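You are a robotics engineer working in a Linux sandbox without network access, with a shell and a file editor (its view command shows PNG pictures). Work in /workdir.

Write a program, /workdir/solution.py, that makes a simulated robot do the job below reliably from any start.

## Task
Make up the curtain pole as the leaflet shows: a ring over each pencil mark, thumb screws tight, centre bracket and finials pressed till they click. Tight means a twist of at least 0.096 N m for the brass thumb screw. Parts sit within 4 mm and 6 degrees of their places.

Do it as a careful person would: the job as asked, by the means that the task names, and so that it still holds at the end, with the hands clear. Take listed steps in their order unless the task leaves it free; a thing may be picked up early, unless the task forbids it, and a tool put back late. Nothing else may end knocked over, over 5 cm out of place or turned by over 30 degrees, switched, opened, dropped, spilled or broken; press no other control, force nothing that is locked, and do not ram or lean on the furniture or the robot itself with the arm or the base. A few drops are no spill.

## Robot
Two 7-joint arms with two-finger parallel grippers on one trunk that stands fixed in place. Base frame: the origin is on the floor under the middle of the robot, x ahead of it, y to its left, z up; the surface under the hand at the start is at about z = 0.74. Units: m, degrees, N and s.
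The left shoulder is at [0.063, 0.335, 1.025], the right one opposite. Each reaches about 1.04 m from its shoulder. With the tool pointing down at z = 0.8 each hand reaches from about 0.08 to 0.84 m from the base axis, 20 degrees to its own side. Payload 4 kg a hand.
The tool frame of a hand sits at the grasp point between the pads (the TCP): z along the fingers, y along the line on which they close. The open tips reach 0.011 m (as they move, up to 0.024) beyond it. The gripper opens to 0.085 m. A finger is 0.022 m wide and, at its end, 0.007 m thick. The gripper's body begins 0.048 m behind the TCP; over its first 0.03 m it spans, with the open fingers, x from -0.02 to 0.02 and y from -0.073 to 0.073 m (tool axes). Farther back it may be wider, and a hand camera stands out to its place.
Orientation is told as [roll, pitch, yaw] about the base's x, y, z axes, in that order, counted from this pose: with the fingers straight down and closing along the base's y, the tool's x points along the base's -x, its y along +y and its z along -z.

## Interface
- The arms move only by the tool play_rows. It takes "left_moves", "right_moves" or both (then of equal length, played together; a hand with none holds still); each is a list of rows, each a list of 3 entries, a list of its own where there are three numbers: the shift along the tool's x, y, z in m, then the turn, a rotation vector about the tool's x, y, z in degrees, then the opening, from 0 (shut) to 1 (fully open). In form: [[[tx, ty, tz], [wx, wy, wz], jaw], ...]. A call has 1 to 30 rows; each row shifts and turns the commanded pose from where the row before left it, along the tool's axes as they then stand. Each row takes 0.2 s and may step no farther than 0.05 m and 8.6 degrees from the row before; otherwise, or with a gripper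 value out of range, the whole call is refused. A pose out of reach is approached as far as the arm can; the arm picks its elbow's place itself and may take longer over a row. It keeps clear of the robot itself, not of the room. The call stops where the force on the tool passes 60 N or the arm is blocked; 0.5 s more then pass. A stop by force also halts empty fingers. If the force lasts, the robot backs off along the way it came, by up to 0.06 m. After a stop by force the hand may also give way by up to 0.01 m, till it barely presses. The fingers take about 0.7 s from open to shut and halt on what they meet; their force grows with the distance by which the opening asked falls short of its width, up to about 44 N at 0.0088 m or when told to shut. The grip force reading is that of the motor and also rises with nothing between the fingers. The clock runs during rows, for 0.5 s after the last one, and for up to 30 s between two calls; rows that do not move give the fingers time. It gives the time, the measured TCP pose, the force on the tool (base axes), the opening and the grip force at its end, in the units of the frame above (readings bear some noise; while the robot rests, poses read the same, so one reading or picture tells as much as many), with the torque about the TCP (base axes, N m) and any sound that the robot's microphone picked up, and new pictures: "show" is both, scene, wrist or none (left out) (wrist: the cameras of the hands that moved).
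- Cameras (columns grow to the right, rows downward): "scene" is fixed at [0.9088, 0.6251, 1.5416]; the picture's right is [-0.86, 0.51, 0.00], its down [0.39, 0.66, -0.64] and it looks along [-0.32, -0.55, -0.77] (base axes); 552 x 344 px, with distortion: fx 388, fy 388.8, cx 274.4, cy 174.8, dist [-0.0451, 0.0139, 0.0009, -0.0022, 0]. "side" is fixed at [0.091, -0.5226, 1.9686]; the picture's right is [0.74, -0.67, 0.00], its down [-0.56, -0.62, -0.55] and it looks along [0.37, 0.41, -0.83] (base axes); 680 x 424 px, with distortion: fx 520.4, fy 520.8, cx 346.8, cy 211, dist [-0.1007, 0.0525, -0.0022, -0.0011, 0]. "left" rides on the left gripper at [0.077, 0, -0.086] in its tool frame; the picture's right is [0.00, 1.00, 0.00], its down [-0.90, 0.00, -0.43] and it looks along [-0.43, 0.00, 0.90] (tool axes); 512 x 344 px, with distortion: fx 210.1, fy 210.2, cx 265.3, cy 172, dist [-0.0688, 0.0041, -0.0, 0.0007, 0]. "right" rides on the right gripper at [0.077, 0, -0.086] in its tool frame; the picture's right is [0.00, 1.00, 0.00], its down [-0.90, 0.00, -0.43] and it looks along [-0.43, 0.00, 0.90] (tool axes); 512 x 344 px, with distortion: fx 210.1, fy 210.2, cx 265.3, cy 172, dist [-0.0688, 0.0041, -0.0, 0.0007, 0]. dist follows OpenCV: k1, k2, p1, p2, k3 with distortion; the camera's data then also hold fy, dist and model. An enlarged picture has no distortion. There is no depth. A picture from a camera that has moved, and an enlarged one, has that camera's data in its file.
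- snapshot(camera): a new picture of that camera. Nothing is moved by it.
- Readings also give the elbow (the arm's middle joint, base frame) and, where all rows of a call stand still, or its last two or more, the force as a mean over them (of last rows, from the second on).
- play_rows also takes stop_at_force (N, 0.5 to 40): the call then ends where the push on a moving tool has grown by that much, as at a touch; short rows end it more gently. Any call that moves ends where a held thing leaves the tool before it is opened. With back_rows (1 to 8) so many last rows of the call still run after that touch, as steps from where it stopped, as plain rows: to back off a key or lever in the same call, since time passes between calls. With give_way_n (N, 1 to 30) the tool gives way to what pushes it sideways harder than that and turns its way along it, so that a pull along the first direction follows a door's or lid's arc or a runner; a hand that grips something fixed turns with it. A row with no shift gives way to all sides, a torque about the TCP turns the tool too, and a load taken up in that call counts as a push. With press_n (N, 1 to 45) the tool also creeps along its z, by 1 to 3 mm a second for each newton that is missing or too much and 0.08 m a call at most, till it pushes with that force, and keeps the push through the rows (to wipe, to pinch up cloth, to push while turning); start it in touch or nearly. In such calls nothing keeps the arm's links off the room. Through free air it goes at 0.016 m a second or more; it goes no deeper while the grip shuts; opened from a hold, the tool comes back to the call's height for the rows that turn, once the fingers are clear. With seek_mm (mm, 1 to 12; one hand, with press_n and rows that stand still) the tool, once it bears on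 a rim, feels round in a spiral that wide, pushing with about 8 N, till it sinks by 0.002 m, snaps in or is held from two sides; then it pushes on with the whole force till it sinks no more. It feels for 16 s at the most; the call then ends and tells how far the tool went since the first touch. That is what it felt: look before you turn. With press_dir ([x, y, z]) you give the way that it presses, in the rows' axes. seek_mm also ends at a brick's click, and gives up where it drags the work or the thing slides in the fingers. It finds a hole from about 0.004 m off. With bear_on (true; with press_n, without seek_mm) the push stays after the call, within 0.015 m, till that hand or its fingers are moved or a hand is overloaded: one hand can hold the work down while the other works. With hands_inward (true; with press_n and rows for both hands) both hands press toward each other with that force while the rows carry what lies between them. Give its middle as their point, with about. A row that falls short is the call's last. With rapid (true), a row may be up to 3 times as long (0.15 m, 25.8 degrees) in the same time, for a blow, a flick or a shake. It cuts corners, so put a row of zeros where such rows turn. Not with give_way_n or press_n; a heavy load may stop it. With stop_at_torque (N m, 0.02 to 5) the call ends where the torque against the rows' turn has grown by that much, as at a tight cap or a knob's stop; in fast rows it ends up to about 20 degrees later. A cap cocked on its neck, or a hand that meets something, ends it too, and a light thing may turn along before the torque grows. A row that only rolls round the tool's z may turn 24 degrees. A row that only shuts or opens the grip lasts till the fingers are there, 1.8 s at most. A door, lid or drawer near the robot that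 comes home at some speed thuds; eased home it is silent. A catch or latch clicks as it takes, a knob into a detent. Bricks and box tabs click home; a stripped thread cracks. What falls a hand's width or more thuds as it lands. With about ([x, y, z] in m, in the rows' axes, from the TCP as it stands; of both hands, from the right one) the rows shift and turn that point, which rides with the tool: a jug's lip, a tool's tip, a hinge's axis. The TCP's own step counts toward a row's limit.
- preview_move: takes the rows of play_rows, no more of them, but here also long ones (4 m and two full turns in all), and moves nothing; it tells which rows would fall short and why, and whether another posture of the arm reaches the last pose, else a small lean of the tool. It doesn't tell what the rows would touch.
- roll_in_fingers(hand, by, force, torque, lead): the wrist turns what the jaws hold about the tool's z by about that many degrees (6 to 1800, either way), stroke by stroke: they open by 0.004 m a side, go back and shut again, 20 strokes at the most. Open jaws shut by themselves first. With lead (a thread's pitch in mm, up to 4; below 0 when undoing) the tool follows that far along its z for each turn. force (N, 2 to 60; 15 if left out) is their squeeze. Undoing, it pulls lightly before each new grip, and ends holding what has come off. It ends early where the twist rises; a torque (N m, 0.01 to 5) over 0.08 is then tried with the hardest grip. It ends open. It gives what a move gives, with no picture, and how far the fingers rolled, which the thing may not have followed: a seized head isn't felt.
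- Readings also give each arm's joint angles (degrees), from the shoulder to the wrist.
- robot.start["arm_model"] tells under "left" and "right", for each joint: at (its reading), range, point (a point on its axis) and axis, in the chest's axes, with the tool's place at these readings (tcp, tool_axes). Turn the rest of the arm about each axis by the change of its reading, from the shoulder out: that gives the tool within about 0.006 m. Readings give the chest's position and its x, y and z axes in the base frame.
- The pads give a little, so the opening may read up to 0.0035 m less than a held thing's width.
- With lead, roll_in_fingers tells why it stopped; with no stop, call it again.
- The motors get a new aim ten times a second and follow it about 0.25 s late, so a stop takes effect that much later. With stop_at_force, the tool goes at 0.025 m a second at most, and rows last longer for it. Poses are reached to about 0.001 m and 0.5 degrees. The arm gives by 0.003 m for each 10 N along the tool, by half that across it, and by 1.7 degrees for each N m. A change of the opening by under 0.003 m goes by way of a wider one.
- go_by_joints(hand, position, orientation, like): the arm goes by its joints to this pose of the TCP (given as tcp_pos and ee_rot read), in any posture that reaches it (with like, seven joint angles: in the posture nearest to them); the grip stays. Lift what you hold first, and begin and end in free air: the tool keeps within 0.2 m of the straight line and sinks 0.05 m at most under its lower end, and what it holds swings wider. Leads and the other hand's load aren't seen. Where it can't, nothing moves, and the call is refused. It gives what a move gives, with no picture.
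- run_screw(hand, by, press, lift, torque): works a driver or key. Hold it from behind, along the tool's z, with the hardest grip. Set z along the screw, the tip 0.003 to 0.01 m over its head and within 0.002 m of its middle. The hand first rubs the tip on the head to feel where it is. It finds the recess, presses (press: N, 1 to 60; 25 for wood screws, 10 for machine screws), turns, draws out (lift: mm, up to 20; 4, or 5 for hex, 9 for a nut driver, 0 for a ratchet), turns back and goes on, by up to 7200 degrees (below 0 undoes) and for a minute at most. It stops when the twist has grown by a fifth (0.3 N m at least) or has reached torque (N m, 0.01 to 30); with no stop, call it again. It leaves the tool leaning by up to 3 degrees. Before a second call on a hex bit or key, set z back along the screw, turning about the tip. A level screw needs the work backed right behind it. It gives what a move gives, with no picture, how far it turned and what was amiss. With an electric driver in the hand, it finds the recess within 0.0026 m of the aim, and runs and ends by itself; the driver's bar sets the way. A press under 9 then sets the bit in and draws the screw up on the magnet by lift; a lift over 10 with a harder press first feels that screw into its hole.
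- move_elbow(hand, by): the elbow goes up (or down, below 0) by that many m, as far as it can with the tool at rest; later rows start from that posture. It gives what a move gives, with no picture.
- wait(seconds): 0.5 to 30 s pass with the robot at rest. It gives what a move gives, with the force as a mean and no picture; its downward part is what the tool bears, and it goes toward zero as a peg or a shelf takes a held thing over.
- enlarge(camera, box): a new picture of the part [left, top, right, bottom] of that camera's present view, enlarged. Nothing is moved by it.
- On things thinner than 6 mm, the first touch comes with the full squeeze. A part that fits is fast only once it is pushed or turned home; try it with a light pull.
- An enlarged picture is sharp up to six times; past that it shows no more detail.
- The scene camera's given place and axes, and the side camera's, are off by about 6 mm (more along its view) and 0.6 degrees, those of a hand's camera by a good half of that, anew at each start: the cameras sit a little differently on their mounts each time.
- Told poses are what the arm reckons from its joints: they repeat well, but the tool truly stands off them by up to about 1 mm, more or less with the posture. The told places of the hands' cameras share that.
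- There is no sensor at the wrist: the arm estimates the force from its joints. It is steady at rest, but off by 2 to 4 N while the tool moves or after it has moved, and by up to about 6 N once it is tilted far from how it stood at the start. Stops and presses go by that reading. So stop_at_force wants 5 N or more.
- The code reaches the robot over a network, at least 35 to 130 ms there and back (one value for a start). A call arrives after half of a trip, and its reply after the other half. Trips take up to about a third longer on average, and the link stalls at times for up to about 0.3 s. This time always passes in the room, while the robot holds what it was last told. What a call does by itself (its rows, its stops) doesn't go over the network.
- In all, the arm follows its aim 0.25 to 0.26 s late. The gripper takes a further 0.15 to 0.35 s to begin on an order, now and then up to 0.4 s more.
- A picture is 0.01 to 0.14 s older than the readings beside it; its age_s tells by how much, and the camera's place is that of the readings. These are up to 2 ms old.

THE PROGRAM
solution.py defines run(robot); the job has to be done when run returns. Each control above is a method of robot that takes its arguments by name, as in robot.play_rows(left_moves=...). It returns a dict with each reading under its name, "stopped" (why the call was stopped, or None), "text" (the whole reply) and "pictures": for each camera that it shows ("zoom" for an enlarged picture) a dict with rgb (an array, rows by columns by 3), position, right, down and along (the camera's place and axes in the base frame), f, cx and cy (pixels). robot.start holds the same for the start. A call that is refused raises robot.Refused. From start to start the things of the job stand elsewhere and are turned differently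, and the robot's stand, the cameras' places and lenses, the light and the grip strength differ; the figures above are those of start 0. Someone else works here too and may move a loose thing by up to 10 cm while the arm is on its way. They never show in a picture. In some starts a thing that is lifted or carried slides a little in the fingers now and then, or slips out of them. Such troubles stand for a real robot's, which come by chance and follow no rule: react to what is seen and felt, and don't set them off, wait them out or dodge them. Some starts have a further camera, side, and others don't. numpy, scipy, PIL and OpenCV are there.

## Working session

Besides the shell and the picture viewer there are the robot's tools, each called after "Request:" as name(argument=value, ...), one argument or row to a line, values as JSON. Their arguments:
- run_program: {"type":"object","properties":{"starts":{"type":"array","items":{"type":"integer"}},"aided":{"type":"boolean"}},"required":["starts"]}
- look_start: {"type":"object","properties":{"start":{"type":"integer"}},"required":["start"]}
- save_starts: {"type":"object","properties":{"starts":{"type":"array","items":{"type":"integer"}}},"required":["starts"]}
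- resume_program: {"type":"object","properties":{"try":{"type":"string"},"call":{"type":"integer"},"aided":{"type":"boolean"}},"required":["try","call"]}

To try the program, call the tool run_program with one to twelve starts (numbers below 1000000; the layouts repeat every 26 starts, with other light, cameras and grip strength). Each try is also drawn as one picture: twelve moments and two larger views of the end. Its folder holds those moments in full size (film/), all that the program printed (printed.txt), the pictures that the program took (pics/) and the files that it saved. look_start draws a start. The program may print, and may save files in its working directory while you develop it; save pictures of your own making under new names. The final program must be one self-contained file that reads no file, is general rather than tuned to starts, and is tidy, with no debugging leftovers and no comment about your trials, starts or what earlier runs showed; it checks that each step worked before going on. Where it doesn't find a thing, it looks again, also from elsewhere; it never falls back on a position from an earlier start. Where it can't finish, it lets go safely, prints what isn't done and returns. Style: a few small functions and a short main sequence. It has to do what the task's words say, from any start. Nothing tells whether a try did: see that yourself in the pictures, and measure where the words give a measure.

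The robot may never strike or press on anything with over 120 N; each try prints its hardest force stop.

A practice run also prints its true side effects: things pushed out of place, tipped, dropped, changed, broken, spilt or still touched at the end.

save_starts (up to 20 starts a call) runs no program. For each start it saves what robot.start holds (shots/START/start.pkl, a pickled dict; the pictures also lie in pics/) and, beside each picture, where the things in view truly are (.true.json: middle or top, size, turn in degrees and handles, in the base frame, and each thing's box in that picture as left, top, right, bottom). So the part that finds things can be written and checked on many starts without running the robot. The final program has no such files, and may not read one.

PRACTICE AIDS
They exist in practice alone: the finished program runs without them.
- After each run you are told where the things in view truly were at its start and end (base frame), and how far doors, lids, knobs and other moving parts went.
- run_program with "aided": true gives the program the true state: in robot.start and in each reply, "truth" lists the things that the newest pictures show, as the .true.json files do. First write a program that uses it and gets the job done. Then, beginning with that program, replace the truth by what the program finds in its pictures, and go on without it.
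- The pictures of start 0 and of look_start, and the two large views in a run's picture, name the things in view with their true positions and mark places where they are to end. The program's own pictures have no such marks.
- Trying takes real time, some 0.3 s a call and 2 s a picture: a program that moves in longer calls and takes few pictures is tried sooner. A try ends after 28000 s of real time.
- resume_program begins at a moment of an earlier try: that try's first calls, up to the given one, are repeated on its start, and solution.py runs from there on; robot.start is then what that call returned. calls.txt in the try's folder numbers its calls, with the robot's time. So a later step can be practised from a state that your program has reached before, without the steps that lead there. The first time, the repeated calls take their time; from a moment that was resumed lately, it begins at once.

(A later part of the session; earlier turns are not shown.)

```bash
cd /workdir/dev; cat h_hold.py; cat f_arm.py
```

```text
# ---------------------------------------------------------------- planning how to take and bring parts

class Grip:
    """A tool pose in a part's frame: the tips reach `beyond` the point, which lies `aside` of the pads' middle."""

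    def __init__(self, point, heading, lean, width, beyond, aside=0.0):
        self.pose = pose(point) @ leaning(heading, lean) @ shift(-aside, 0, beyond - tip_reach(width))
        self.width, self.wide, self.eased = width, min(width + 0.014, FULL_GAP), width + 0.008

    def coming(self, T):
        """Tool poses and openings for taking the part from T and lifting it."""
        tool = T @ self.pose
        return [tool @ shift(z=-0.07), tool, shift(z=0.06) @ tool], [self.wide, self.width]

    def bringing(self, path, S):
        """Tool poses and openings for taking the part, turned by S, along a path from above, and leaving it there."""
        tools = [T @ S @ self.pose for T in path]
        return [shift(z=0.04) @ tools[0]] + tools + [tools[-1] @ shift(z=-0.06)], [self.width] * len(path) + [self.eased]


def across_ring(roll, lean, depth):
    """A grip on the outside of a ring, with the pads' corners this deep behind its plane."""
    lean_sin, lean_cos = np.sin(np.radians(lean)), np.cos(np.radians(lean))
    grip = Grip((0, 0, 0), 90, lean, 2 * (RING_RADIUS + RING_WIRE), depth * lean_sin, (0.011 - depth * lean_cos) * (lean < 90))
    grip.pose = turn(Y, roll) @ grip.pose
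    return grip


def turns(axis, step):
    return [turn(axis, a) for a in range(0, 360, step)]


# Grips in order of preference; the later ones also suit a part that lies on its side or stands on its head.
# Spare grips serve only to move a part to where it can be taken better.
CENTRE.grips = ([Grip((0, 0, 0.068), 0, lean, 0.072, 0.016) for lean in (32, 42, 20, 52, 62, 5)]
                + [Grip((0, 0, 0.068), 0, lean, 0.072, 0.005) for lean in (60, 122)])
POLE.grips = [Grip((0, 0.09, 0), -90, lean, 0.016, beyond)
              for lean, beyond in ((30, 0.008), (15, 0.008), (0, 0.008), (15, 0.003), (0, 0.0055))]
SCREW.grips = ([Grip((0, 0, 0.0115), 0, lean, 0.02, 0.0, -0.011) for lean in (45, 55, 35)]
               + [Grip((0, 0, 0.0115), 0, 0, 0.02, 0.0), Grip((0, 0, 0.0145), 0, 55, 0.02, 0.002),
                  Grip((0, 0, 0.0085), 0, -120, 0.02, 0.003)])
RING.grips = ([Grip((0, 0, 0), 0, lean, 0.005, -0.0145) for lean in (55, 65)]
              + [Grip((0, 0, 0), 0, lean, 0.005, beyond, aside) for lean, beyond, aside in
                 ((42, -0.0125, 0.012), (30, -0.0085, 0.02), (18, -0.006, 0.023))])
RING.spare = [across_ring(roll, lean, depth) for depth in (0.005, 0.0022) for lean in (55, 90, 40)
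              for roll in (0, 30, -30, 60, -60, 120, -120, 150, -150, 180)]
END.grips = ([Grip((0, 0, 0.031), 0, lean, 0.014, 0.010) for lean in (62, 70, 55)]
             + [Grip((0, 0, 0.06), 0, lean, 0.014, 0.012) for lean in (5, 25, 40)]
             + [Grip((0, 0, 0.031), heading, 62, 0.014, 0.005) for heading in (0, 90)])
END.spare = [Grip((0, 0, 0.066), 90, lean, 0.0274, 0.009) for lean in (20, 40)]
FINIAL.grips = ([Grip((0, 0, 0.0335), 0, lean, 0.0325, 0.013) for lean in (-35, -45, 68, 55, -25, 30, 5)]
                + [Grip((0, 0, 0.0335), 0, lean, 0.0325, 0.007) for lean in (-50, 55)])
CENTRE.turns = END.turns = RING.turns = turns(Z, 180)
SCREW.turns = FINIAL.turns = turns(Z, 15)
POLE.turns = turns(Y, 10)

Way = collections.namedtuple("Way", "cost arm grip path there here thing", defaults=(None,) * 6)
NO_WAY = Way(np.inf)
CLEARANCE = shift(z=0.003)       # a part may be let go this far over its resting place if the fingers are in the way


def cheapest(ways):
    return min(ways, key=lambda way: way.cost, default=NO_WAY)


def rated_grips(kind, spare):
    """Grips with a cost for their rank."""
    return [(0.4 * k, g) for k, g in enumerate(kind.grips)] + [(3 + 0.1 * k, g) for k, g in enumerate(kind.spare) if spare]


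def easiest(arm, moves, obstacles):
    """The least cost among these moves (each its tool poses and openings), and which move has it."""
    rough = np.array([strain_at(arm.side, tools[-2]) if tools[0][2, 2] < -0.15 else np.inf for tools, _ in moves])
    best = (np.inf, 0)
    for k in np.argsort(rough):
        if rough[k] >= best[0]:
            break
        best = min(best, (arm.cost(*moves[k], obstacles), k))
    return best


def ways_to_bring(thing, path, arms):
    """The grips with which one of the arms can take the thing along the path."""
    kind, obstacles, ways = thing.kind, arms[0].cell.obstacles([thing]), []
    for arm, (rating, grip) in itertools.product(arms, rated_grips(kind, spare=len(path) == 1)):
        cost, k = easiest(arm, [grip.bringing(path, S) for S in kind.turns], obstacles)
        if np.isfinite(cost):
            ways.append(Way(cost + rating, arm, grip, path, kind.turns[k]))
    return sorted(ways, key=lambda way: way.cost)


def way_from(thing, T, ways):
    """The cheapest of these ways whose grip also suits taking the thing from T."""
    best = NO_WAY
    for way in ways:
        if way.cost < best.cost:
            moves = [way.grip.coming(T @ S) for S in thing.kind.turns]
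            cost, k = easiest(way.arm, moves, way.arm.cell.obstacles([thing]))
            best = cheapest([best, way._replace(cost=way.cost + cost, here=thing.kind.turns[k], thing=thing)])
    return best


def free_spots(cell, others):
    """A few points on the table, between the two arms, with the most room around them."""
    grid = [(x, y) for x in np.arange(0.54, 0.8, 0.02) for y in np.arange(-0.36, 0.37, 0.02) if cell.on_table(x, y)]
    room = [gaps_to(others, np.array([[x, y, TABLE + 0.01, 0]])).min() for x, y in grid]
    merit = [min(r, 0.075) - 0.08 * abs(y) - 0.1 * abs(x - 0.64) for r, (x, y) in zip(room, grid)]
    spots = []
    for k in np.argsort(merit)[::-1]:
        if room[k] > 0.03 and all(np.hypot(*np.subtract(grid[k], spot)) > 0.09 for spot in spots):
            spots.append(grid[k])
    return spots[:5]


def resting_places(cell, thing):
    """For each way in which the thing can rest, the poses in which it may be set down for a new grip."""
    kind, others = thing.kind, boxes_of([t for t in cell.things if t is not thing])
    slots = [T for holder in cell.loose({RING: RACK, POLE: CRADLE}.get(kind)) for T in slots_of(holder)]
    slots = [T for T in slots if all(np.linalg.norm(apply(T, kind.middle) - t.middle) > 0.02 for t in cell.loose(kind))]
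    spots = free_spots(cell, others)
    places = [[standing(x, y, TABLE, yaw) @ rest @ shift(*-kind.middle) for x, y in spots for yaw in yaws(kind, rest, 30)]
              for rest in kind.rests]
    return [slots] + [[T for T in poses if gaps_to(others, moved_balls(T, kind.balls)).min() > 0.01
                       and all(cell.on_table(x, y) for x, y, _ in apply(T, kind.corners))] for poses in places]


def way_by_relay(thing, ways, places, relays):
    """The first leg of a way on which the thing is set down and taken anew, up to so many times."""
    arms, best, onward = list(ways[0].arm.cell.arms.values()), NO_WAY, []
    for poses in places:
        for cost, k in sorted((way_from(thing, T, ways).cost, k) for k, T in enumerate(poses))[:12]:
            if cost + 3 < best.cost:
                firsts = [w._replace(cost=w.cost + cost) for w in ways_to_bring(thing, [CLEARANCE @ poses[k]], arms)]
                best = cheapest([best, way_from(thing, thing.pose, firsts)])
                onward += firsts
    if best is NO_WAY and onward and relays > 1:
        one_per_grip = {(way.arm, way.grip): way for way in sorted(onward, key=lambda way: -way.cost)}
        return way_by_relay(thing, sorted(one_per_grip.values(), key=lambda way: way.cost), places, relays - 1)
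    return best


def plan(cell, kind, path, arms):
    """How to begin bringing a loose part of this kind along the path: straight there, or first to a resting place."""
    things = cell.loose(kind)
    ways = ways_to_bring(things[0], path, arms) if things else []
    best = cheapest(way_from(thing, thing.pose, ways) for thing in things)
    if best.cost > 40 and ways:
        relays = (way_by_relay(thing, ways, resting_places(cell, thing), 3) for thing in things)
        relay = next((way for way in relays if way is not NO_WAY), NO_WAY)
        best = cheapest([best, relay._replace(cost=relay.cost + 20)])
    if np.isinf(best.cost):
        raise Trouble(f"no {kind.name} that can be brought to its place")
    return best


# ---------------------------------------------------------------- taking, carrying and leaving parts

def holds(arm):
    return max(0.0015, arm.grip.width - 0.0045) < arm.gap < arm.grip.width + 0.003


def check_grip(arm):
    expect(holds(arm), f"the {arm.side} hand does not hold the part")


def close_on(arm, thing, grip, hold):
    """Come to a thing from 7 cm off, steering by the camera, and shut the fingers with the tool at `hold` on it."""
    arm.open_to(max(grip.wide, 0.05))
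    expect(see_standing(arm, thing, 0.012), f"the {thing.kind.name} is not where it was")
    arm.open_to(grip.wide)
    arm.go(thing.pose @ hold @ shift(z=-0.05), thing.pose @ hold)
    expect(see_standing(arm, thing, 0.004), f"the {thing.kind.name} is not between the fingers")
    arm.settle(thing.pose @ hold)
    arm.open_to(0)
    arm.grip = grip
    check_grip(arm)
    see_standing(arm, thing, 0.002)


def grasp(way):
    arm, thing = way.arm, way.thing
    arm.other.park()
    arm.travel(*way.grip.coming(thing.pose @ way.here)[0])
    close_on(arm, thing, way.grip, way.here @ way.grip.pose)
    thing.pose = thing.pose @ way.here @ inv(way.there)
    thing.ride(arm)


def check_load(arm):
    check_grip(arm)
    expect(see_load(arm), f"the {arm.load.kind.name} has shifted in the fingers")


def let_go(arm, carrier, local):
    thing = arm.load
    arm.open_to(arm.grip.eased)
    thing.carrier, thing.local, arm.lane = carrier, local, []
    arm.go(arm.pose @ shift(z=-0.06))


def set_down(arm, T):
    """Lower the load to the resting place under T; a rack or cradle there is looked at first."""
    check_grip(arm)
    see_load(arm)
    T = inv(CLEARANCE) @ T
    for holder in arm.cell.loose(RACK) + arm.cell.loose(CRADLE):
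        if any(apart(T, slot)[0] < 0.002 for slot in slots_of(holder)):
            in_holder = inv(holder.pose) @ T
            see_standing(arm, holder, 0.004)
            T = holder.pose @ in_holder
    arm.settle(shift(z=0.024) @ T @ inv(arm.load.local))
    arm.move(shift(z=-0.025) @ arm.aim, speed=0.02, stop_at_force=7)
    arm.load.rivals = [T]
    let_go(arm, None, T)


def carry(way):
    arm, lane = way.arm, way.grip.bringing(way.path, way.there)[0]
    grasp(way)
    arm.go(shift(z=0.06) @ arm.aim, speed=0.08)
    check_grip(arm)
    arm.travel(*lane)
    check_grip(arm)
    arm.lane = lane[:-1]


def put_away(arm):
    """Set the load, if there is one, down wherever that can be done with the present grip."""
    thing, grip = arm.load, copy.copy(arm.grip)
    if thing is None:
        return None
    grip.pose = inv(thing.local)
    for poses in resting_places(arm.cell, thing):
        poses = [CLEARANCE @ T @ S for T in poses for S in thing.kind.turns]
        moves = [grip.bringing([T], UPRIGHT) for T in poses]
        cost, k = easiest(arm, moves, arm.cell.obstacles())
        if np.isfinite(cost):
            arm.other.park()
            arm.travel(*moves[k][0])
            return set_down(arm, poses[k])
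    raise Trouble(f"nowhere to set the {thing.kind.name} down")


def note_loss(arm):
    """A part that slipped out while it was being fitted may have stayed on the work; any other has to be found anew."""
    cell, lost = arm.cell, arm.load
    lost.ride(cell.batten)
    lost.missing = True
    if lost.place is not None and abs(lost.local[2, 3] - lost.place[2, 3]) < 0.012 and arm.lane:
        lost.local = shift(y=lost.local[1, 3] - lost.place[1, 3]) @ lost.place
    else:
        cell.things.remove(lost)


def back_off(arm):
    """Take a hand out of the work: with a load, by the way it came; without, straight back."""
    cell, arm.aim = arm.cell, arm.pose
    if arm.load and not holds(arm):
        note_loss(arm)
    if arm.load and arm.load.fast:
        let_go(arm, cell.batten, arm.load.place)
    elif not arm.load:
        if arm.gap > 0.002 and arm.opening == 0:
            arm.open_to(arm.gap + 0.01)
        if gaps_to(cell.obstacles(), moved_balls(arm.pose, arm.balls())).min() < 0.008:
            arm.move(arm.pose @ shift(z=-0.05), speed=0.05, stop_at_force=15)
    elif arm.lane:
        legs = [min(apart(arm.pose, T)[0] for T in along_path(leg, 0.002)) for leg in zip(arm.lane, arm.lane[1:])]
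        offset = np.argmin(np.round(legs, 3))
        arm.move(*arm.lane[offset::-1], speed=0.05, stop_at_force=15)
    arm.lane = []


def recover(cell):
    """After a trouble: free both hands, see anew where everything is, and set down what is still held."""
    for arm in sorted(cell.arms.values(), key=lambda arm: arm.load is None):
        back_off(arm)
    if cell.batten:
        take_stock(cell, overview_pictures(cell))
    for arm in cell.arms.values():
        put_away(arm)
    settle_doubts(cell, [CENTRE, POLE, SCREW, RING, END, FINIAL])


def fetch(cell, kind, path, arms=None):
    """Bring a loose part of this kind to above the start of a path to its place; gives the arm that holds it."""
    for _ in range(5):
        places = [cell.batten.pose @ T for T in path]
        way = plan(cell, kind, places, arms or list(cell.arms.values()))
        carry(way)
        if way.path is places:
            way.thing.place = path[-1]
            check_load(way.arm)
            check_batten(way.arm, path[0][1, 3])
            return way.arm
        set_down(way.arm, way.path[0])
    raise Trouble(f"no good grip on the {kind.name}")


def tool_for(arm, local):
    """The tool pose that puts the load at this pose on the batten."""
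    return arm.cell.batten.pose @ local @ inv(arm.load.local)


def on_batten(cell, thing):
    return inv(cell.batten.pose) @ thing.pose


def line_up(arm, local):
    """Bring the load to this pose on the batten, look at both from there, and trim."""
    arm.go(tool_for(arm, local))
    check_load(arm)
    check_batten(arm, local[1, 3])
    arm.settle(tool_for(arm, local))
# ---------------------------------------------------------------- the room and the arms

CAMERA_AS_TOLD = shift(0.0769, 0, -0.0861) @ turn(Y, -25.5) @ turn(Z, 90)
FULL_GAP = 0.085


class Trouble(Exception):
    """A step did not work out."""


def expect(condition, complaint):
    if not condition:
        raise Trouble(complaint)


def moved_balls(T, balls):
    """Balls carried by each of the poses T."""
    T = np.reshape(T, (-1, 4, 4))
    centres = np.einsum("nij,mj->nmi", T[:, :3, :3], balls[:, :3]) + T[:, None, :3, 3]
    return np.c_[centres.reshape(-1, 3), np.tile(balls[:, 3], len(T))]


def link_balls(side, joints):
    elbow, wrist, _ = forward(side, np.atleast_2d(joints))
    points = [SHOULDERS[side] + s * (elbow - SHOULDERS[side]) for s in np.linspace(0.4, 1, 5)]
< truncated lines 342-352 >
...known of the table."""

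    def __init__(self, robot):
        self.robot, self.reply = robot, dict(robot.start)
        self.arms = {side: Arm(self, side) for side in OUTWARD}
        self.things, self.batten = [], None
        self.front, self.right, self.left = 0.45, -0.54, 0.44
        self.table, self.pressed = None, None

    def call(self, control, **arguments):
        """Any control but a camera; a click is put down to the part that was last pressed."""
        reply = getattr(self.robot, control)(**arguments)
        self.reply.update(reply)
        for arm in self.arms.values():
            arm.pose = arm.told_pose()
        if self.pressed and any(sound in reply.get("heard", "") for sound in ("snap", "click")):
            self.pressed.fast = True
        return reply

    def loose(self, kind):
        return [t for t in self.things if t.kind is kind and t.carrier is None]

    def seated(self, kind=None):
        return [t for t in self.things if t.carrier is self.batten and kind in (None, t.kind)]

    def on_table(self, x, y):
        return cv2.pointPolygonTest(self.table, (float(x), float(y)), False) >= 0

    def keep_out(self):
        """The table, the space past its ends, and the space behind the work, where the leaflet stands."""
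        boxes = [(shift(self.front + 0.48, 0, TABLE - 0.1), (1, 3, 0.1984)),
                 (shift(0.5, self.left + 0.58, 1), (3, 1, 3)), (shift(0.5, self.right - 0.58, 0.3), (3, 1, 1))]
        if self.batten is None:
            return boxes + [(shift(1, 0, TABLE), (1.1, 3, 0.24)), (shift(1.35, 0, 1), (1, 3, 1))]
        places = apply(inv(self.batten.pose), [t.pose[:3, 3] for t in self.things if t.carrier is None])
        rear = places[np.abs(places[:, 1]) < 0.38, 0].max() + 0.07
        return boxes + [(self.batten.pose @ shift(rear) @ turn(Y, 15) @ shift(0.15, 0, 0.18), (0.3, 0.7, 0.4))]

    def obstacles(self, ignore=(), more=()):
        things = [t for t in self.things if t not in ignore and not isinstance(t.carrier, Arm)]
        return boxes_of(things, self.keep_out() + list(more))


def gaps_to(obstacles, balls):
    """The least distance from the balls to each box."""
    frames, halves = obstacles
    gaps = np.full(len(frames), 1.0)
    low, high = balls[:, :3].min(0), balls[:, :3].max(0)
    middle = np.abs(frames[:, :3, :3] @ ((low + high) / 2) + frames[:, :3, 3]) - halves
    near = (middle < np.abs(frames[:, :3, :3]) @ ((high - low) / 2) + 0.08).all(1)
    out = np.abs(balls[:, :3] @ np.swapaxes(frames[near, :3, :3], 1, 2) + frames[near, None, :3, 3]) - halves[near, None]
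    distance = np.linalg.norm(np.maximum(out, 0), axis=2) + np.minimum(out.max(2), 0) - balls[:, 3]
    gaps[near] = distance.min(1)
    return gaps


def along_path(poses, step=0.015):
    path = [poses[0]]
    for A, B in zip(poses, poses[1:]):
        distance, degrees = apart(A, B)
        count = int(max(distance / step, degrees / 10)) + 1
        path += [between(A, B, (k + 1) / count) for k in range(count)]


def over(T):
    """A pose above T and above all that stands on the table."""
    return shift(-0.02, 0, max(0.01, 0.99 - T[2, 3])) @ T


class Arm:
    def __init__(self, cell, side):
        self.cell, self.side, self.out = cell, side, OUTWARD[side]
        self.camera, self.offsets = CAMERA_AS_TOLD, []
        self.aim = self.pose = self.told_pose()
        self.opening, self.grip, self.lane = FULL_GAP, None, []

    def read(self, name):
        return np.array(self.cell.reply[f"{self.side}_{name}"])

    def told_pose(self):
        return pose(self.read("tcp_pos"), Rotation.from_euler("xyz", self.read("ee_rot"), degrees=True).as_matrix() @ TOOL_DOWN)

    @property
    def gap(self):
        return float(self.read("finger_gap"))

    @property
    def other(self):
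        return self.cell.arms["right" if self.side == "left" else "left"]

    @property
    def load(self):
        return next((t for t in self.cell.things if t.carrier is self), None)

    @property
    def rest(self):
        return shift(0.6, 0.38 * self.out, 1.04) @ leaning(0, 22)

    def balls(self):
        balls = hand_balls(self.gap)
        return np.vstack([balls, moved_balls(self.load.local, self.load.kind.balls)]) if self.load else balls

    # planning

    def strains(self, poses):
        """Postures for the first pose, and how hard it is to go on from each through the other poses."""
        joints, strain = map(np.array, zip(*[postures(self.side, T) for T in poses]))
        wrist_roll = np.abs(np.diff(joints[..., 4], axis=0)).max(0, initial=0)
        return joints[0], strain.max(0) + np.minimum(wrist_roll / 90, 1.5) ** 2

    def cost(self, poses, openings, obstacles):
        """How hard it is for the hand to pass through these poses in straight lines, with an opening for each leg."""
        joints, strain = self.strains(poses)
        for k in np.argsort(strain):
            if np.isfinite(strain[k]) and gaps_to(obstacles, link_balls(self.side, joints[k])).min() > 0.005:
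                balls = [moved_balls(along_path(poses[n:n + 2]), hand_balls(gap)) for n, gap in enumerate(openings)]
                return strain[k] + crowding(gaps_to(obstacles, np.vstack(balls)))
        return np.inf

    def body(self, joints, balls):
        return np.vstack([link_balls(self.side, joints), moved_balls(forward(self.side, joints)[2], balls)])

    def swing_test(self, obstacles):
        """A test of the straight way between two sets of joint angles: the arm must stay 2 cm from everything,
        or at least as far as it is at the ends."""
        own, others = self.balls(), self.other.body(self.other.read("joint angles"), self.other.balls()[::3])

        def gaps(joints):
            balls = self.body(joints, own)
            big = balls[balls[:, 3] > 0.0075]
            return np.append(gaps_to(obstacles, balls), (cdist(big[:, :3], others[:, :3]) - big[:, 3:] - others[:, 3]).min())

        def clear(start, end):
            least = np.minimum(0.02, np.minimum(gaps(start), gaps(end)) - 0.002)
            way = np.linspace(start, end, int(np.abs(end - start).max() / 3) + 3)
            return all((gaps(joints) > least).all() for joints in (way[len(way) // 2], way[1::5], way))

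        return clear

    def posture_near(self, T, joints):
        choices, strain = postures(self.side, T)
        return choices[np.argmin(strain + np.abs(choices - joints).max(1) / 10)] if np.isfinite(strain.min()) else joints

    def detours(self, start, end):
        """Joint angles halfway between two sets, with the hand lifted, and more and more scattered."""
        scatter = np.random.default_rng(len(self.cell.things) + int(self.cell.reply["time_s"])).normal(size=(150, 7))
        vias = (start + end) / 2 + np.linspace(0, 1, 150)[:, None] * (scatter * (20, 15, 20, 20, 25, 25, 25) - (0, 25, 0, 0, 0, 0, 0))
        tips = forward(self.side, vias)[2][:, :3, 3]
        allowed = ((vias > JOINT_LOW + 12) & (vias < JOINT_HIGH - 12)).all(1) & (vias[:, 1] > 5)
        return vias[allowed & (tips[:, 0] > 0.4) & (tips[:, 2] > 0.95) & (tips[:, 2] < 1.25)]

    def route(self, poses):
        """Joint angles along a clear way to the first of these poses."""
        obstacles = self.cell.obstacles()
        clear, now = self.swing_test(obstacles), self.read("joint angles")
        joints, strain = self.strains(poses)
        ends = [joints[k] for k in np.argsort(strain + np.abs(joints - now).max(1) / 100)
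                if np.isfinite(strain[k]) and gaps_to(obstacles, link_balls(self.side, joints[k])).min() > 0.005]
        up = self.posture_near(over(self.pose), now)
        up = up if clear(now, up) else now
        for end in ends[:4]:
            down = self.posture_near(over(poses[0]), end)
            down = down if clear(down, end) else end
            detours = ([up, via, down] for via in self.detours(up, down))
            for stops in itertools.chain(([], [down], [up], [up, down]), detours):
                chain = [now] + stops + [end]
                if all(clear(a, b) for a, b in zip(chain, chain[1:])):
                    return chain
        return None

    def legs(self, start, end):
        """The straight way between two sets of joint angles, in legs on which the tool keeps near its line."""
        way = np.linspace(start, end, 21)
        track = forward(self.side, way)[2][:, :3, 3]
        if (np.linalg.norm(track - np.linspace(track[0], track[-1], 21), axis=1).max() < 0.12
                and track[:, 2].min() > track[[0, -1], 2].min() - 0.03 and np.abs(end - start).max() < 150):
            return [end] * int(np.abs(end - start).max() > 0)
        return self.legs(start, way[10]) + self.legs(way[10], end)

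    # moving

    def swing(self, T, joints):
        """Go by the joints; False if the robot will not."""
        orientation = Rotation.from_matrix(T[:3, :3] @ TOOL_DOWN).as_euler("xyz", degrees=True)
        try:
            stopped = self.cell.call("go_by_joints", hand=self.side, position=T[:3, 3].tolist(),
                                     orientation=orientation.tolist(), like=joints.tolist())["stopped"]
        except self.cell.robot.Refused:
            return False
        self.aim = self.pose if stopped else T
        if stopped:
            raise Trouble(stopped)
        return True

    def travel(self, *poses):
        """Go through free air to the first pose, in a posture that suits the others too."""
        self.lane = []
        for _ in range(4):
            chain = self.route(poses)
            if chain:
                legs = [joints for a, b in zip(chain, chain[1:]) for joints in self.legs(a, b)]
                if all(self.swing(forward(self.side, q)[2], q) for q in legs[:-1]) and self.swing(poses[0], chain[-1]):
                    return
            self.move(over(self.pose), between(over(self.pose), over(poses[0]), 0.5))
            self.aim = self.pose
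        raise Trouble(f"the {self.side} arm has no clear way")

    def park(self):
        if apart(self.pose, self.rest)[0] > 0.02:
            self.travel(self.rest)

    def rows(self, poses, speed, spin):
        """Rows that take the aim through these poses; each makes up for the rounding of the one before."""
        rows = []
        for goal in poses:
            start = self.aim
            distance, degrees = apart(start, goal)
            count = int(max(distance / speed, degrees / spin) / 0.2) + 1
            for k in range(count):
                step = inv(self.aim) @ between(start, goal, (k + 1) / count)
                offset, rotation = step[:3, 3].round(4), rotvec(step).round(1)
                rows.append([offset.tolist(), rotation.tolist(), self.opening / FULL_GAP])
                self.aim = self.aim @ twist(np.r_[offset, np.radians(rotation)])
        return rows

    def still(self, count=1):
        return [[[0, 0, 0], [0, 0, 0], self.opening / FULL_GAP]] * count

    def play(self, rows, **options):
        return self.cell.call("play_rows", **{f"{self.side}_moves": rows}, **options)["stopped"]

    def move(self, *poses, speed=0.12, spin=40, **options):
        """Straight lines through these poses; gives the reason if the move was stopped."""
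        rows = self.rows(poses, speed, spin)
        for k in range(0, len(rows), 30):
            stopped = self.play(rows[k:k + 30], **options)
            if stopped:
                self.aim = self.pose
                return stopped
        return None

    def go(self, *poses, **options):
        """A move through free air."""
        stopped = self.move(*poses, **options)
        distance, degrees = apart(self.pose, self.aim)
        if distance > 0.0018 or degrees > 0.9:
            self.aim = self.pose
        if stopped or distance > 0.015:
            raise Trouble(stopped or f"the {self.side} hand fell short")

    def settle(self, T):
        """Go to T and trim the aim until the measured pose agrees."""
        if apart(self.pose, T)[0] > 0.002:
            self.go(T, speed=0.06)
        for _ in range(2):
            distance, degrees = apart(self.pose, T)
            if distance > 0.0008 or degrees > 0.7:
                self.trim(T)

    def trim(self, T):
        self.move(between(self.aim, self.aim @ inv(self.pose) @ T, 0.6))

    def open_to(self, opening):
        self.opening = float(np.clip(opening, 0, FULL_GAP))
        self.play(self.still())

    def push(self, direction, newtons, slack=0.005):
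        """Push along a direction (batten axes) until the force has grown by so much, and ease off.
        The arm gives about 1 mm for each newton; the slack is the free way allowed for besides."""
        way = (slack + 0.001 * newtons) * self.cell.batten.pose[:3, :3] @ direction
        if not self.move(pose(way) @ self.pose, speed=0.015, stop_at_force=newtons):
            self.move(self.pose)

    def bear_down(self, newtons):
        self.play(self.still(8), press_n=newtons, press_dir=(-self.pose[2, :3]).tolist(), bear_on=True)
        self.aim = self.pose

    # looking

    def picture(self, frame):
        """An enlarged picture. Its camera's place tells where the hand has come to rest since the last reading,
        but for a steady offset between the two."""
        data = self.cell.robot.enlarge(camera=self.side, box=[int(v) for v in frame])["pictures"]["zoom"]
        axes = Rotation.from_matrix(np.column_stack([data["right"], data["down"], data["along"]])).as_matrix()
        tool, told = pose(data["position"], axes) @ inv(CAMERA_AS_TOLD), self.told_pose()
        self.offsets.append(np.r_[told[:3, 3] - tool[:3, 3], np.radians(rotvec(told @ inv(tool)))])
        offset = twist(np.median(self.offsets, axis=0))
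        self.pose = pose(tool[:3, 3] + offset[:3, 3], offset[:3, :3] @ tool[:3, :3])
        return Picture(data, self)

    def look(self, points, margin=0.01):
        """An enlarged picture that takes in these points (base frame)."""
        lens = self.cell.robot.start["pictures"][self.side]
        size = np.array(lens["rgb"].shape[1::-1])
        seen = apply(inv(self.pose @ self.camera), np.atleast_2d(points))
        seen[:, 2] = np.maximum(seen[:, 2], 0.03)
        ray = np.clip(np.vstack([(seen[:, :2] + m) / seen[:, 2:] for m in (-margin, margin)]), -1.5, 1.5)
        uv = (lens["cx"], lens["cy"]) + lens["f"] * ray * (1 + lens["dist"][0] * np.sum(ray ** 2, 1, keepdims=True))
        uv = np.clip(uv, 0, size)
        span = size * max(1 / 6, (np.ptp(uv, axis=0) / size).max())
        corner = np.clip((uv.min(0) + uv.max(0) - span) / 2, 0, size - span)
        return self.picture(np.r_[corner, corner + span])


def viewpoint(target, heading, lean, distance):
    """The tool pose that puts the target in the middle of the hand camera's picture."""
    camera = pose(R=(leaning(heading, lean) @ CAMERA_AS_TOLD)[:3, :3])
    return pose(target) @ camera @ shift(z=-distance) @ inv(CAMERA_AS_TOLD)
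```

```bash
cd /workdir/dev; cat e_parts.py g_find.py; grep -h "EXP" ../runs/036*/log.txt | head -80
```

```text
# ---------------------------------------------------------------- the parts
# Frames: brackets, rings and poles have y along the pole; screws and finials stand on their origin, z up;
# the batten has its origin on the table under its middle and x away from the robot. Sizes are in mm.

TABLE = 0.74
PLATE_TOP, POLE_AXIS, BLOCK_TOP = 0.024, 0.090, 0.106
MARKS = (0.064, 0.108, 0.152)
RING_RADIUS, RING_WIRE, POLE_RADIUS = 0.0187, 0.0024, 0.008


class Kind:
    """What a sort of thing looks like (layers of cue, solids, solids that only hide) and the room it takes."""

    def __init__(self, name, layers, room):
        self.name, self.layers, self.spare = name, layers, []
        self.room = np.array(room, float) / 1000
        self.solids = [solid for _, solids, _ in layers for solid in solids]
        self.body = self.solids + [solid for _, _, hiders in layers for solid in hiders]
        self.dark = [solid for cue, solids, _ in layers for solid in solids if cue is DARK]
        self.balls = np.vstack([self._fill(*b) for b in self.room])
        self.corners = np.vstack([box(*b) for b in room])
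        self.middle = (self.corners.min(0) + self.corners.max(0)) / 2

    @staticmethod
    def _fill(centre, size):
        radius = min(size.min() / 2, 0.008)
        spans = [np.linspace(radius - s / 2, s / 2 - radius, int(np.ceil(s / radius / 2))) for s in size]
        return [np.r_[centre + p, radius] for p in itertools.product(*spans)]


def hoop(pieces=20):
    a = np.linspace(0, 2 * np.pi, pieces + 1)
    beads = [ball(1000 * RING_RADIUS * np.array([np.sin(t), 0, np.cos(t)]), 1000 * RING_WIRE, 60) for t in a]
    return [np.vstack(pair) for pair in zip(beads, beads[1:])]


ENDS = (1, -1)
PLATES = [box((0, 0, 23), (48, 52, 2))] + [box((0, 212 * e, 23), (52, 76, 2)) for e in ENDS]
SHOES = [box((0, 193 * e, 28), (45, 42, 8)) for e in ENDS]
LINES = [box((0, 1000 * y * e, 22), (68, 2, 0.2)) for y in MARKS for e in ENDS]
BATTEN = Kind("batten", [(DARK, PLATES + LINES, SHOES), (WARM, [box((0, 0, 11), (75, 500, 22), 1.5)], PLATES + SHOES)],
              [((0, 0, 12), (75, 500, 24)), ((0, 0, 30), (10, 20, 12)),
               ((0, 193, 28), (45, 42, 8)), ((0, -193, 28), (45, 42, 8))])
CENTRE = Kind("centre bracket",
              [(DARK, [box((0, 0, 67.7), (25, 72, 28.6), 3.2), box((0, 0, 35), (14, 14, 60), 0.7),
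                       box((0, 0, 9), (25.4, 36, 18), 1)], []),
               (DARK, [lathe((0, 20 * e, 82), Z, (0, 3.1)) for e in ENDS], [])],
              [((0, 0, 67.7), (25, 72, 28.6)), ((0, 0, 35), (14, 14, 40)), ((0, 0, 9), (26, 36, 18))])
END = Kind("end bracket",
           [(DARK, [lathe((0, 0, 66), Y, (-6.9, 13.1), (-6.3, 13.7), (6.3, 13.7), (6.9, 13.1)),
                    box((0, 0, 30), (13.7, 13.7, 56), 0.5),
                    np.vstack([box((0, 0, 2), (30, 24, 4)), box((0, 0, 2), (24, 30, 4))])], [])],
           [((0, 0, 66), (27, 14, 27)), ((0, 0, 30), (14, 14, 52)), ((0, 0, 2), (30, 30, 4))])
POLE = Kind("half pole",
            [(DARK, [lathe((0, 0, 0), Y, (0, 6.8), (1.2, 7.9), (200.5, 7.9), (201.5, 7))],
              [lathe((0, 0, 0), Y, (190, 4.7), (216, 4.7))])],
            [((0, 101, 0), (15, 202, 7)), ((0, 101, 0), (7, 202, 15)), ((0, 209, 0), (8, 14, 8))])
SCREW = Kind("thumb screw",
             [(WARM, [lathe((0, 0, 0), Z, (10, 9.9), (21.5, 9.9), (22, 9.4)), lathe((0, 0, 0), Z, (0, 2.9), (11, 2.9))], [])],
             [((0, 0, 16), (19, 19, 12)), ((0, 0, 5), (6, 6, 10))])
FINIAL = Kind("finial",
              [(WARM, [ball((0, 0, 33.5), 16.1), lathe((0, 0, 0), Z, (0, 11), (1, 12), (11.5, 12), (15.5, 8))], [])],
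              [((0, 0, 33.5), (30, 30, 32)), ((0, 0, 9), (23, 23, 18))])
RING = Kind("ring", [(WARM, hoop(), [])],
            [((0, 0, 19), (28, 5, 5)), ((0, 0, -22), (28, 5, 11)), ((18, 0, 0), (7, 5, 36)), ((-18, 0, 0), (7, 5, 36))])
EYELET = Kind("eyelet", [(WARM, [lathe((0, 0, -24.5), Y, (-0.9, 3.5), (0.9, 3.5))], [])], [((0, 0, -24.5), (7, 2, 7))])
RACK = Kind("ring rack", [(WARM, [box((0, 0, 3), (60.5, 211, 6)), box((0, 0, 19), (32, 210, 26))], [])],
            [((0, 0, 3), (60, 210, 6)), ((0, 0, 19), (32, 210, 26))])
CRADLE = Kind("pole cradle", [(WARM, [box((0, 0, 3), (88, 132, 6))] + [box((0, 58 * e, 12), (88, 16, 24)) for e in ENDS], [])],
              [((0, 0, 3), (88, 132, 6))] + [((0, 58 * e, 12), (88, 16, 24)) for e in ENDS])
BLOCK = Kind("screw block", [(WARM, [box((0, 0, 9), (40, 100, 18))], [])], [((0, 0, 9), (40, 100, 18))])
WORK = Kind("curtain pole", [(DARK, [], [])], [((0, 0, 72), (28, 72, 100)), ((0, 0, 78), (44, 420, 52))])


def resting(kind, *orientations):
    """Poses of a kind's middle, over a point of the table, when it rests in these orientations."""
    points = np.vstack(kind.solids) - kind.middle
    return [shift(z=-apply(R, points)[:, 2].min()) @ R for R in orientations]


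UPRIGHT = np.eye(4)
IN_CRADLE, IN_RACK, RACK_PITCH = 0.024, 0.041, 0.034
for _kind in (BATTEN, RACK, CRADLE, BLOCK):
    _kind.rests = resting(_kind, UPRIGHT)
CENTRE.rests = resting(CENTRE, UPRIGHT, turn(Y, 90), turn(X, 180))
END.rests = resting(END, UPRIGHT, turn(Y, 91), turn(X, 96.1))
SCREW.rests = resting(SCREW, UPRIGHT, turn(Y, 90), turn(X, 180))
FINIAL.rests = resting(FINIAL, UPRIGHT, turn(Y, 83))
POLE.rests = resting(POLE, UPRIGHT)
RING.rests = resting(RING, turn(X, 90))


def yaws(kind, rest, step):
    """The different ways in which a kind, resting so, can be turned on the table."""
    upright = abs(rest[2, 2]) > 0.99
    if upright and kind in (SCREW, FINIAL):
        return [0]
    return np.arange(0, 180 if upright and kind is not POLE else 360, step)


def slots_of(holder):
    """Where rings stand in the rack, or half poles lie in the cradle."""
    if holder.kind is RACK:
        return [holder.pose @ shift(0, RACK_PITCH * (k - 2.5), IN_RACK) for k in range(6)]
    return [holder.pose @ shift(0.026 * side, -0.101, IN_CRADLE) for side in ENDS]


class Thing:
    """A thing on the table, in a hand, or seated on the batten; `local` is its pose in that carrier's frame,
    `place` the pose on the batten for which it is meant."""

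    def __init__(self, kind, T, rivals=()):
        self.kind, self.carrier, self.local, self.place = kind, None, T, None
        self.rivals, self.doubtful, self.missing, self.fast = list(rivals), False, False, False

    @property
    def middle(self):
        return apply(self.pose, self.kind.middle)

    @property
    def pose(self):
        return self.local if self.carrier is None else self.carrier.pose @ self.local

    @pose.setter
    def pose(self, T):
        self.local = T if self.carrier is None else inv(self.carrier.pose) @ T

    def ride(self, carrier):
        T = self.pose
        self.carrier = carrier
        self.pose = T


def boxes_of(things, more=()):
    """The room these things take: for each box, the pose that takes base coordinates to its own, and its half size."""
    boxes = [(t.pose @ pose(centre), size) for t in things for centre, size in t.kind.room] + list(more)
    return np.reshape([inv(T) for T, _ in boxes], (-1, 4, 4)), np.reshape([size for _, size in boxes], (-1, 3)) / 2


# ---------------------------------------------------------------- finding things

ON_TABLE = (8, 8, 0.3, 0.1, 0.1, 8)
ANY_WAY = (6, 6, 6, 12, 12, 12)
IN_HAND = (1.5, 0.5, 1.5, 0.7, 1.5, 0.7)
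SLID = (6, 0.5, 6, 1.5, 12, 1.5)
NEARBY = [shift(x=0.005 * e) for e in ENDS] + [shift(y=0.008 * k * e) for k in (1, 2, 3) for e in ENDS]


def accept(thing, T, agreement, count, least=0.5):
    """Where the pictures agree with a thing's model, its pose is brought up to date."""
    agrees = agreement > least and count > 20
    if agrees:
        thing.pose = T
    return agrees


def refit(pictures, thing, spread, reach, frame=None):
    return accept(thing, *fit(pictures, thing, spread, reach, frame))


def see_standing(arm, thing, reach):
    spread = (5, 5, 1, 2, 2, 5) if thing.kind is RING else ON_TABLE
    picture = arm.look(apply(thing.pose, thing.kind.corners), 0.003 + reach)
    return refit([picture], thing, spread, reach, pose(thing.middle))


def see_seam(picture, ring):
    """Turn a ring's model about its axis by the dark seam that crosses its wire at the top, opposite the eyelet."""
    a = np.radians(np.arange(-35, 35.1, 0.5))
    out = np.c_[np.sin(a), 0 * a, np.cos(a)]
    eye = apply(inv(picture.view @ ring.pose), (0, 0, 0))
    side = unit(out * (out @ eye - RING_RADIUS)[:, None] + Y * eye[1])
    across = np.cross(side, np.cross(Y, out))
    skin = np.stack([RING_RADIUS * out + RING_WIRE * unit(side + k * across) for k in np.linspace(-0.5, 0.5, 5)])
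    uv = picture.pixels(apply(picture.view @ ring.pose, skin))
    level = np.log(picture.colours(uv)[..., :2].sum(2) + 10)
    dip = np.median((ndimage.grey_closing(level, (1, 9)) - level) * ~picture.under(picture.blind, uv), axis=0)
    log('    seam', np.degrees(a[dip.argmax()]), round(float(dip.max()), 2))
    if dip.max() > 0.18:
        ring.pose = ring.pose @ turn(Y, np.degrees(a[dip.argmax()]))


def see_load(arm):
    """Look at the thing in the fingers, allowing that it may have slid or swung about the line on which they close."""
    thing, frame = arm.load, arm.pose @ shift(z=0.012)
    near = box((0, 30, 0), (16, 60, 16)) if thing.kind is POLE else thing.kind.corners
    picture = arm.look(apply(thing.pose, near), 0.009)
    firm, slid = fit([picture], thing, IN_HAND, 0.004, frame), fit([picture], thing, SLID, 0.012, frame)
    seen = accept(thing, *(slid if slid[1] > firm[1] + 0.08 else firm))
    if seen and thing.kind is RING:
        see_seam(picture, thing)
    return seen


def fits_from(pictures, thing, spread, frame, offsets):
    """Fits that begin at the believed pose and at these offsets from it (in the frame); the best comes first."""
    believed, fits = thing.pose, []
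    for offset in [UPRIGHT] + offsets:
        if not fits or fits[0][1] < 0.96:
            thing.pose = frame @ offset @ inv(frame) @ believed
            fits.append(fit(pictures, thing, spread, 0.004, frame @ offset))
    thing.pose = believed
    return sorted(fits, key=lambda f: -f[1] * min(f[2] / (0.7 * fits[0][2] + 1), 1) - 0.04 * (f is fits[0]))


def check_batten(arm, y):
    """Look at the batten around this place along it. Its long edges agree anywhere, so the best fit must stand out."""
    batten = arm.cell.batten
    picture = arm.look(apply(batten.pose, box((0, 1000 * np.clip(y, -0.17, 0.17), 22), (75, 160, 0))), 0.007)
    fits = fits_from([picture], batten, (3, 3, 0.3, 0.03, 0.03, 0.6), batten.pose @ shift(y=y), NEARBY)
    least = np.clip(fits[len(fits) // 2][1] + 0.2, 0.45, 0.7)
    expect(accept(batten, *fits[0], least), "the batten is not where it was")


def batten_pictures(arm):
    """Close pictures of the batten from several sides."""
    cell, pictures = arm.cell, []
    middle = cell.batten.pose @ shift(0, 0.06 * arm.out, PLATE_TOP)
    for heading, lean, distance in ((0, 30, 0.22), (-50, 50, 0.24), (0, 65, 0.26), (45, 50, 0.24)):
        try:
            arm.travel(viewpoint(middle[:3, 3], yaw_of(middle) + heading * arm.out, lean, distance))
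        except Trouble:
            continue
        pictures.append(arm.look(apply(middle, box((0, 0, 0), (60, 230, 0)))))
    return pictures
EXP l4 y64 drop0 n2 gap 0.3 z 0.75 x 0.14 pred 0.5 inhand -0.6 roll 5.0
EXP l4 y64 drop-6 n0 gap -0.5 z -0.28 x 0.32 pred 1.0 inhand -0.5 roll 7.0
EXP l4 y64 drop-6 n3 gap -1.3 z -1.09 x -0.33 pred -1.1 inhand -3.1 roll -4.5
EXP l4 y64 drop-6 n0 gap 0.3 z 0.37 x -0.02 pred 0.1 inhand -0.6 roll 4.5
EXP l4 y108 drop0 n3 gap -0.5 z -0.40 x 0.23 pred 0.9 inhand -1.0 roll -2.5
EXP l4 y108 drop-6 n3 gap -1.3 z -1.25 x -0.28 pred -1.0 inhand -2.2 roll -3.5
EXP l4 y108 drop-6 n0 gap 0.3 z 0.03 x -0.33 pred -1.2 inhand 0.0 roll 6.0
EXP l4 y108 drop-6 n0 gap -0.5 z 0.01 x -0.19 pred -0.5 inhand -0.0 roll 0.5
EXP l4 y152 drop0 n2 gap -1.3 z -0.90 x 0.07 pred 0.5 inhand -1.1 roll -3.5
EXP l4 y152 drop-6 n0 gap 0.3 z 0.36 x 0.08 pred 0.5 inhand 0.1 roll 5.5
EXP l4 y152 drop-6 n0 gap -0.5 z -0.30 x -0.08 pred -0.2 inhand 0.0 roll 5.5
EXP l4 y152 drop-6 n0 gap -1.3 z -0.93 x -0.32 pred -1.0 inhand 0.5 roll 6.5
EXP r3 y-64 drop0 n1 gap 0.3 z 0.59 x -0.29 pred -1.0 inhand 0.0 roll -1.5
EXP r4 y-64 drop-6 n4 gap -0.5 z -0.52 x 0.24 pred 0.9 inhand -0.0 roll 0.0
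EXP r4 y-64 drop-6 n3 gap -1.3 z -0.90 x -0.18 pred -0.6 inhand -2.6 roll -4.0
EXP r4 y-64 drop-6 n0 gap 0.3 z -0.22 x 0.23 pred 0.5 inhand -0.0 roll 5.5
EXP r2 y-108 drop0 n3 gap -0.5 z -0.14 x -0.06 pred -0.0 inhand -0.0 roll -4.0
EXP r4 y-108 drop-6 n2 gap -1.3 z -0.72 x -0.29 pred -0.8 inhand -1.1 roll -3.0
EXP r4 y-108 drop-6 n1 gap 0.3 z 0.42 x -0.05 pred -0.1 inhand -0.0 roll 4.5
EXP r4 y-108 drop-6 n0 gap -0.5 z 0.03 x 0.02 pred -0.2 inhand -0.1 roll 5.5
EXP r0 y-152 drop0 n4 gap -1.3 z -1.01 x -0.12 pred -0.4 inhand -0.3 roll -0.0
EXP r4 y-152 drop-6 n0 gap 0.3 z 0.55 x -0.18 pred -0.5 inhand -0.1 roll -0.0
EXP r4 y-152 drop-6 n0 gap -0.5 z -0.14 x 0.15 pred 0.5 inhand -0.1 roll 0.0
EXP r4 y-152 drop-6 n2 gap -1.3 z -1.06 x -0.27 pred -1.1 inhand -0.2 roll 0.0
EXP l4 y64 drop0 n0 gap 0.3 z 0.48 x -0.02 pred -0.2 inhand 0.1 roll 3.5
EXP l4 y64 drop-6 n0 gap -0.5 z 0.02 x -0.25 pred -1.1 inhand 0.0 roll 3.0
EXP r4 y64 drop-6 n3 gap -1.3 z -0.71 x -0.38 pred -1.2 inhand -1.6 roll -1.0
EXP r4 y64 drop-6 n1 gap 0.3 z 0.59 x 0.22 pred 0.5 inhand 0.0 roll 8.0
EXP l4 y108 drop0 n2 gap -0.5 z 0.02 x 0.18 pred 0.6 inhand -0.5 roll 3.0
EXP l4 y108 drop-6 n1 gap -1.3 z -0.97 x -0.13 pred -0.5 inhand -1.1 roll 4.5
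EXP l4 y108 drop-6 n0 gap 0.3 z 0.32 x -0.06 pred -0.1 inhand -0.0 roll 4.5
EXP l4 y108 drop-6 n0 gap -0.5 z 0.04 x -0.02 pred 0.1 inhand 0.4 roll 7.5
EXP l4 y152 drop0 n0 gap -1.3 z -0.72 x -0.13 pred -0.6 inhand 0.0 roll 5.0
EXP l4 y152 drop-6 n0 gap 0.3 z -0.29 x 0.16 pred 0.4 inhand -0.1 roll 9.0
EXP l4 y152 drop-6 n1 gap -0.5 z -0.51 x 0.25 pred 1.0 inhand -0.1 roll 0.0
EXP l4 y152 drop-6 n0 gap -1.3 z -1.05 x 0.12 pred -0.0 inhand 0.0 roll 0.0
EXP r4 y-64 drop0 n2 gap 0.3 z 0.65 x 0.12 pred 0.3 inhand -2.0 roll -2.5
EXP r4 y-64 drop-6 n2 gap -0.5 z -0.16 x -0.09 pred -0.1 inhand 0.0 roll 0.0
EXP r4 y-64 drop-6 n5 gap -1.3 z -1.22 x 0.24 pred 0.6 inhand -4.2 roll -3.5
EXP r4 y-64 drop-6 n4 gap 0.3 z 0.30 x -0.24 pred -0.6 inhand -0.1 roll 5.0
EXP r3 y-108 drop0 n3 gap -0.5 z -0.37 x 0.06 pred 0.1 inhand 0.0 roll -2.0
EXP r4 y-108 drop-6 n3 gap -1.3 z -0.83 x -0.09 pred -0.2 inhand -1.5 roll -3.0
EXP r4 y-108 drop-6 n1 gap 0.3 z 0.61 x 0.40 pred 1.2 inhand -0.5 roll 7.5
EXP r4 y-108 drop-6 n2 gap -0.5 z -0.29 x -0.32 pred -1.1 inhand -0.5 roll -0.5
EXP r3 y-152 drop0 n3 gap -1.3 z -1.27 x -0.28 pred -0.8 inhand -1.1 roll -4.5
EXP r4 y-152 drop-6 n0 gap 0.3 z 0.37 x -0.05 pred 0.1 inhand 0.4 roll 6.5
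EXP r4 y-152 drop-6 n0 gap -0.5 z -0.05 x -0.15 pred -0.7 inhand 0.1 roll 0.5
EXP r4 y-152 drop-6 n2 gap -1.3 z -1.08 x -0.01 pred -0.1 inhand -0.1 roll -2.5
EXP l3 y64 drop0 n3 gap 0.3 z 0.33 x 0.31 pred 1.0 inhand 0.1 roll 8.5
EXP r3 y64 drop-6 n0 gap -0.5 z -0.56 x 0.21 pred 1.0 inhand 0.0 roll 0.5
EXP l3 y64 drop-6 n1 gap -1.3 z -0.73 x 0.17 pred 0.7 inhand -1.0 roll -1.0
EXP l3 y64 drop-6 n0 gap 0.3 z 0.10 x -0.14 pred -0.7 inhand 0.6 roll -1.0
EXP l3 y108 drop0 n1 gap -0.5 z -0.27 x -0.12 pred -0.7 inhand -1.0 roll -4.5
EXP l3 y108 drop-6 n0 gap -1.3 z -0.74 x 0.28 pred 0.7 inhand -0.5 roll -2.0
EXP l3 y108 drop-6 n0 gap 0.3 z 0.29 x 0.30 pred 1.0 inhand 0.0 roll 2.0
EXP l3 y108 drop-6 n0 gap -0.5 z -0.18 x -0.17 pred -0.5 inhand 1.0 roll -0.5
EXP l3 y152 drop0 n2 gap -1.3 z -1.16 x -0.30 pred -1.1 inhand -5.2 roll -9.5
EXP l3 y152 drop-6 n0 gap 0.3 z 0.54 x 0.17 pred 0.6 inhand 1.0 roll 1.0
EXP l3 y152 drop-6 n0 gap -0.5 z 0.07 x -0.08 pred -0.3 inhand 0.6 roll 1.0
EXP l3 y152 drop-6 n1 gap -1.3 z -1.64 x 0.21 pred 0.8 inhand -2.1 roll -3.0
EXP r4 y-64 drop0 n1 gap 0.3 z 0.44 x -0.09 pred -0.6 inhand 0.1 roll 5.5
EXP r4 y-64 drop-6 n0 gap -0.5 z -0.48 x 0.06 pred 0.2 inhand -0.6 roll 6.5
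EXP r4 y-64 drop-6 n1 gap -1.3 z -0.83 x 0.17 pred 0.6 inhand -1.0 roll 2.5
EXP r4 y-64 drop-6 n0 gap 0.3 z 0.19 x 0.13 pred 0.6 inhand 0.1 roll 5.5
EXP r3 y-108 drop0 n3 gap -0.5 z -0.46 x 0.21 pred 0.7 inhand -0.0 roll 0.0
EXP r4 y-108 drop-6 n1 gap -1.3 z -0.82 x -0.21 pred -0.6 inhand -1.5 roll 3.5
EXP r4 y-108 drop-6 n3 gap 0.3 z 0.43 x -0.31 pred -0.9 inhand 0.0 roll 5.5
EXP r4 y-108 drop-6 n0 gap -0.5 z -0.35 x -0.09 pred -0.4 inhand 0.0 roll 6.5
EXP r2 y-152 drop0 n1 gap -1.3 z -0.93 x -0.29 pred -1.2 inhand -0.5 roll -2.5
EXP r4 y-152 drop-6 n3 gap 0.3 z -0.03 x 0.33 pred 1.1 inhand -0.4 roll 5.5
EXP r4 y-152 drop-6 n0 gap -0.5 z -0.64 x -0.21 pred -0.3 inhand 0.4 roll 6.5
EXP r4 y-152 drop-6 n1 gap -1.3 z -1.23 x 0.14 pred 0.5 inhand 0.0 roll 3.5
```

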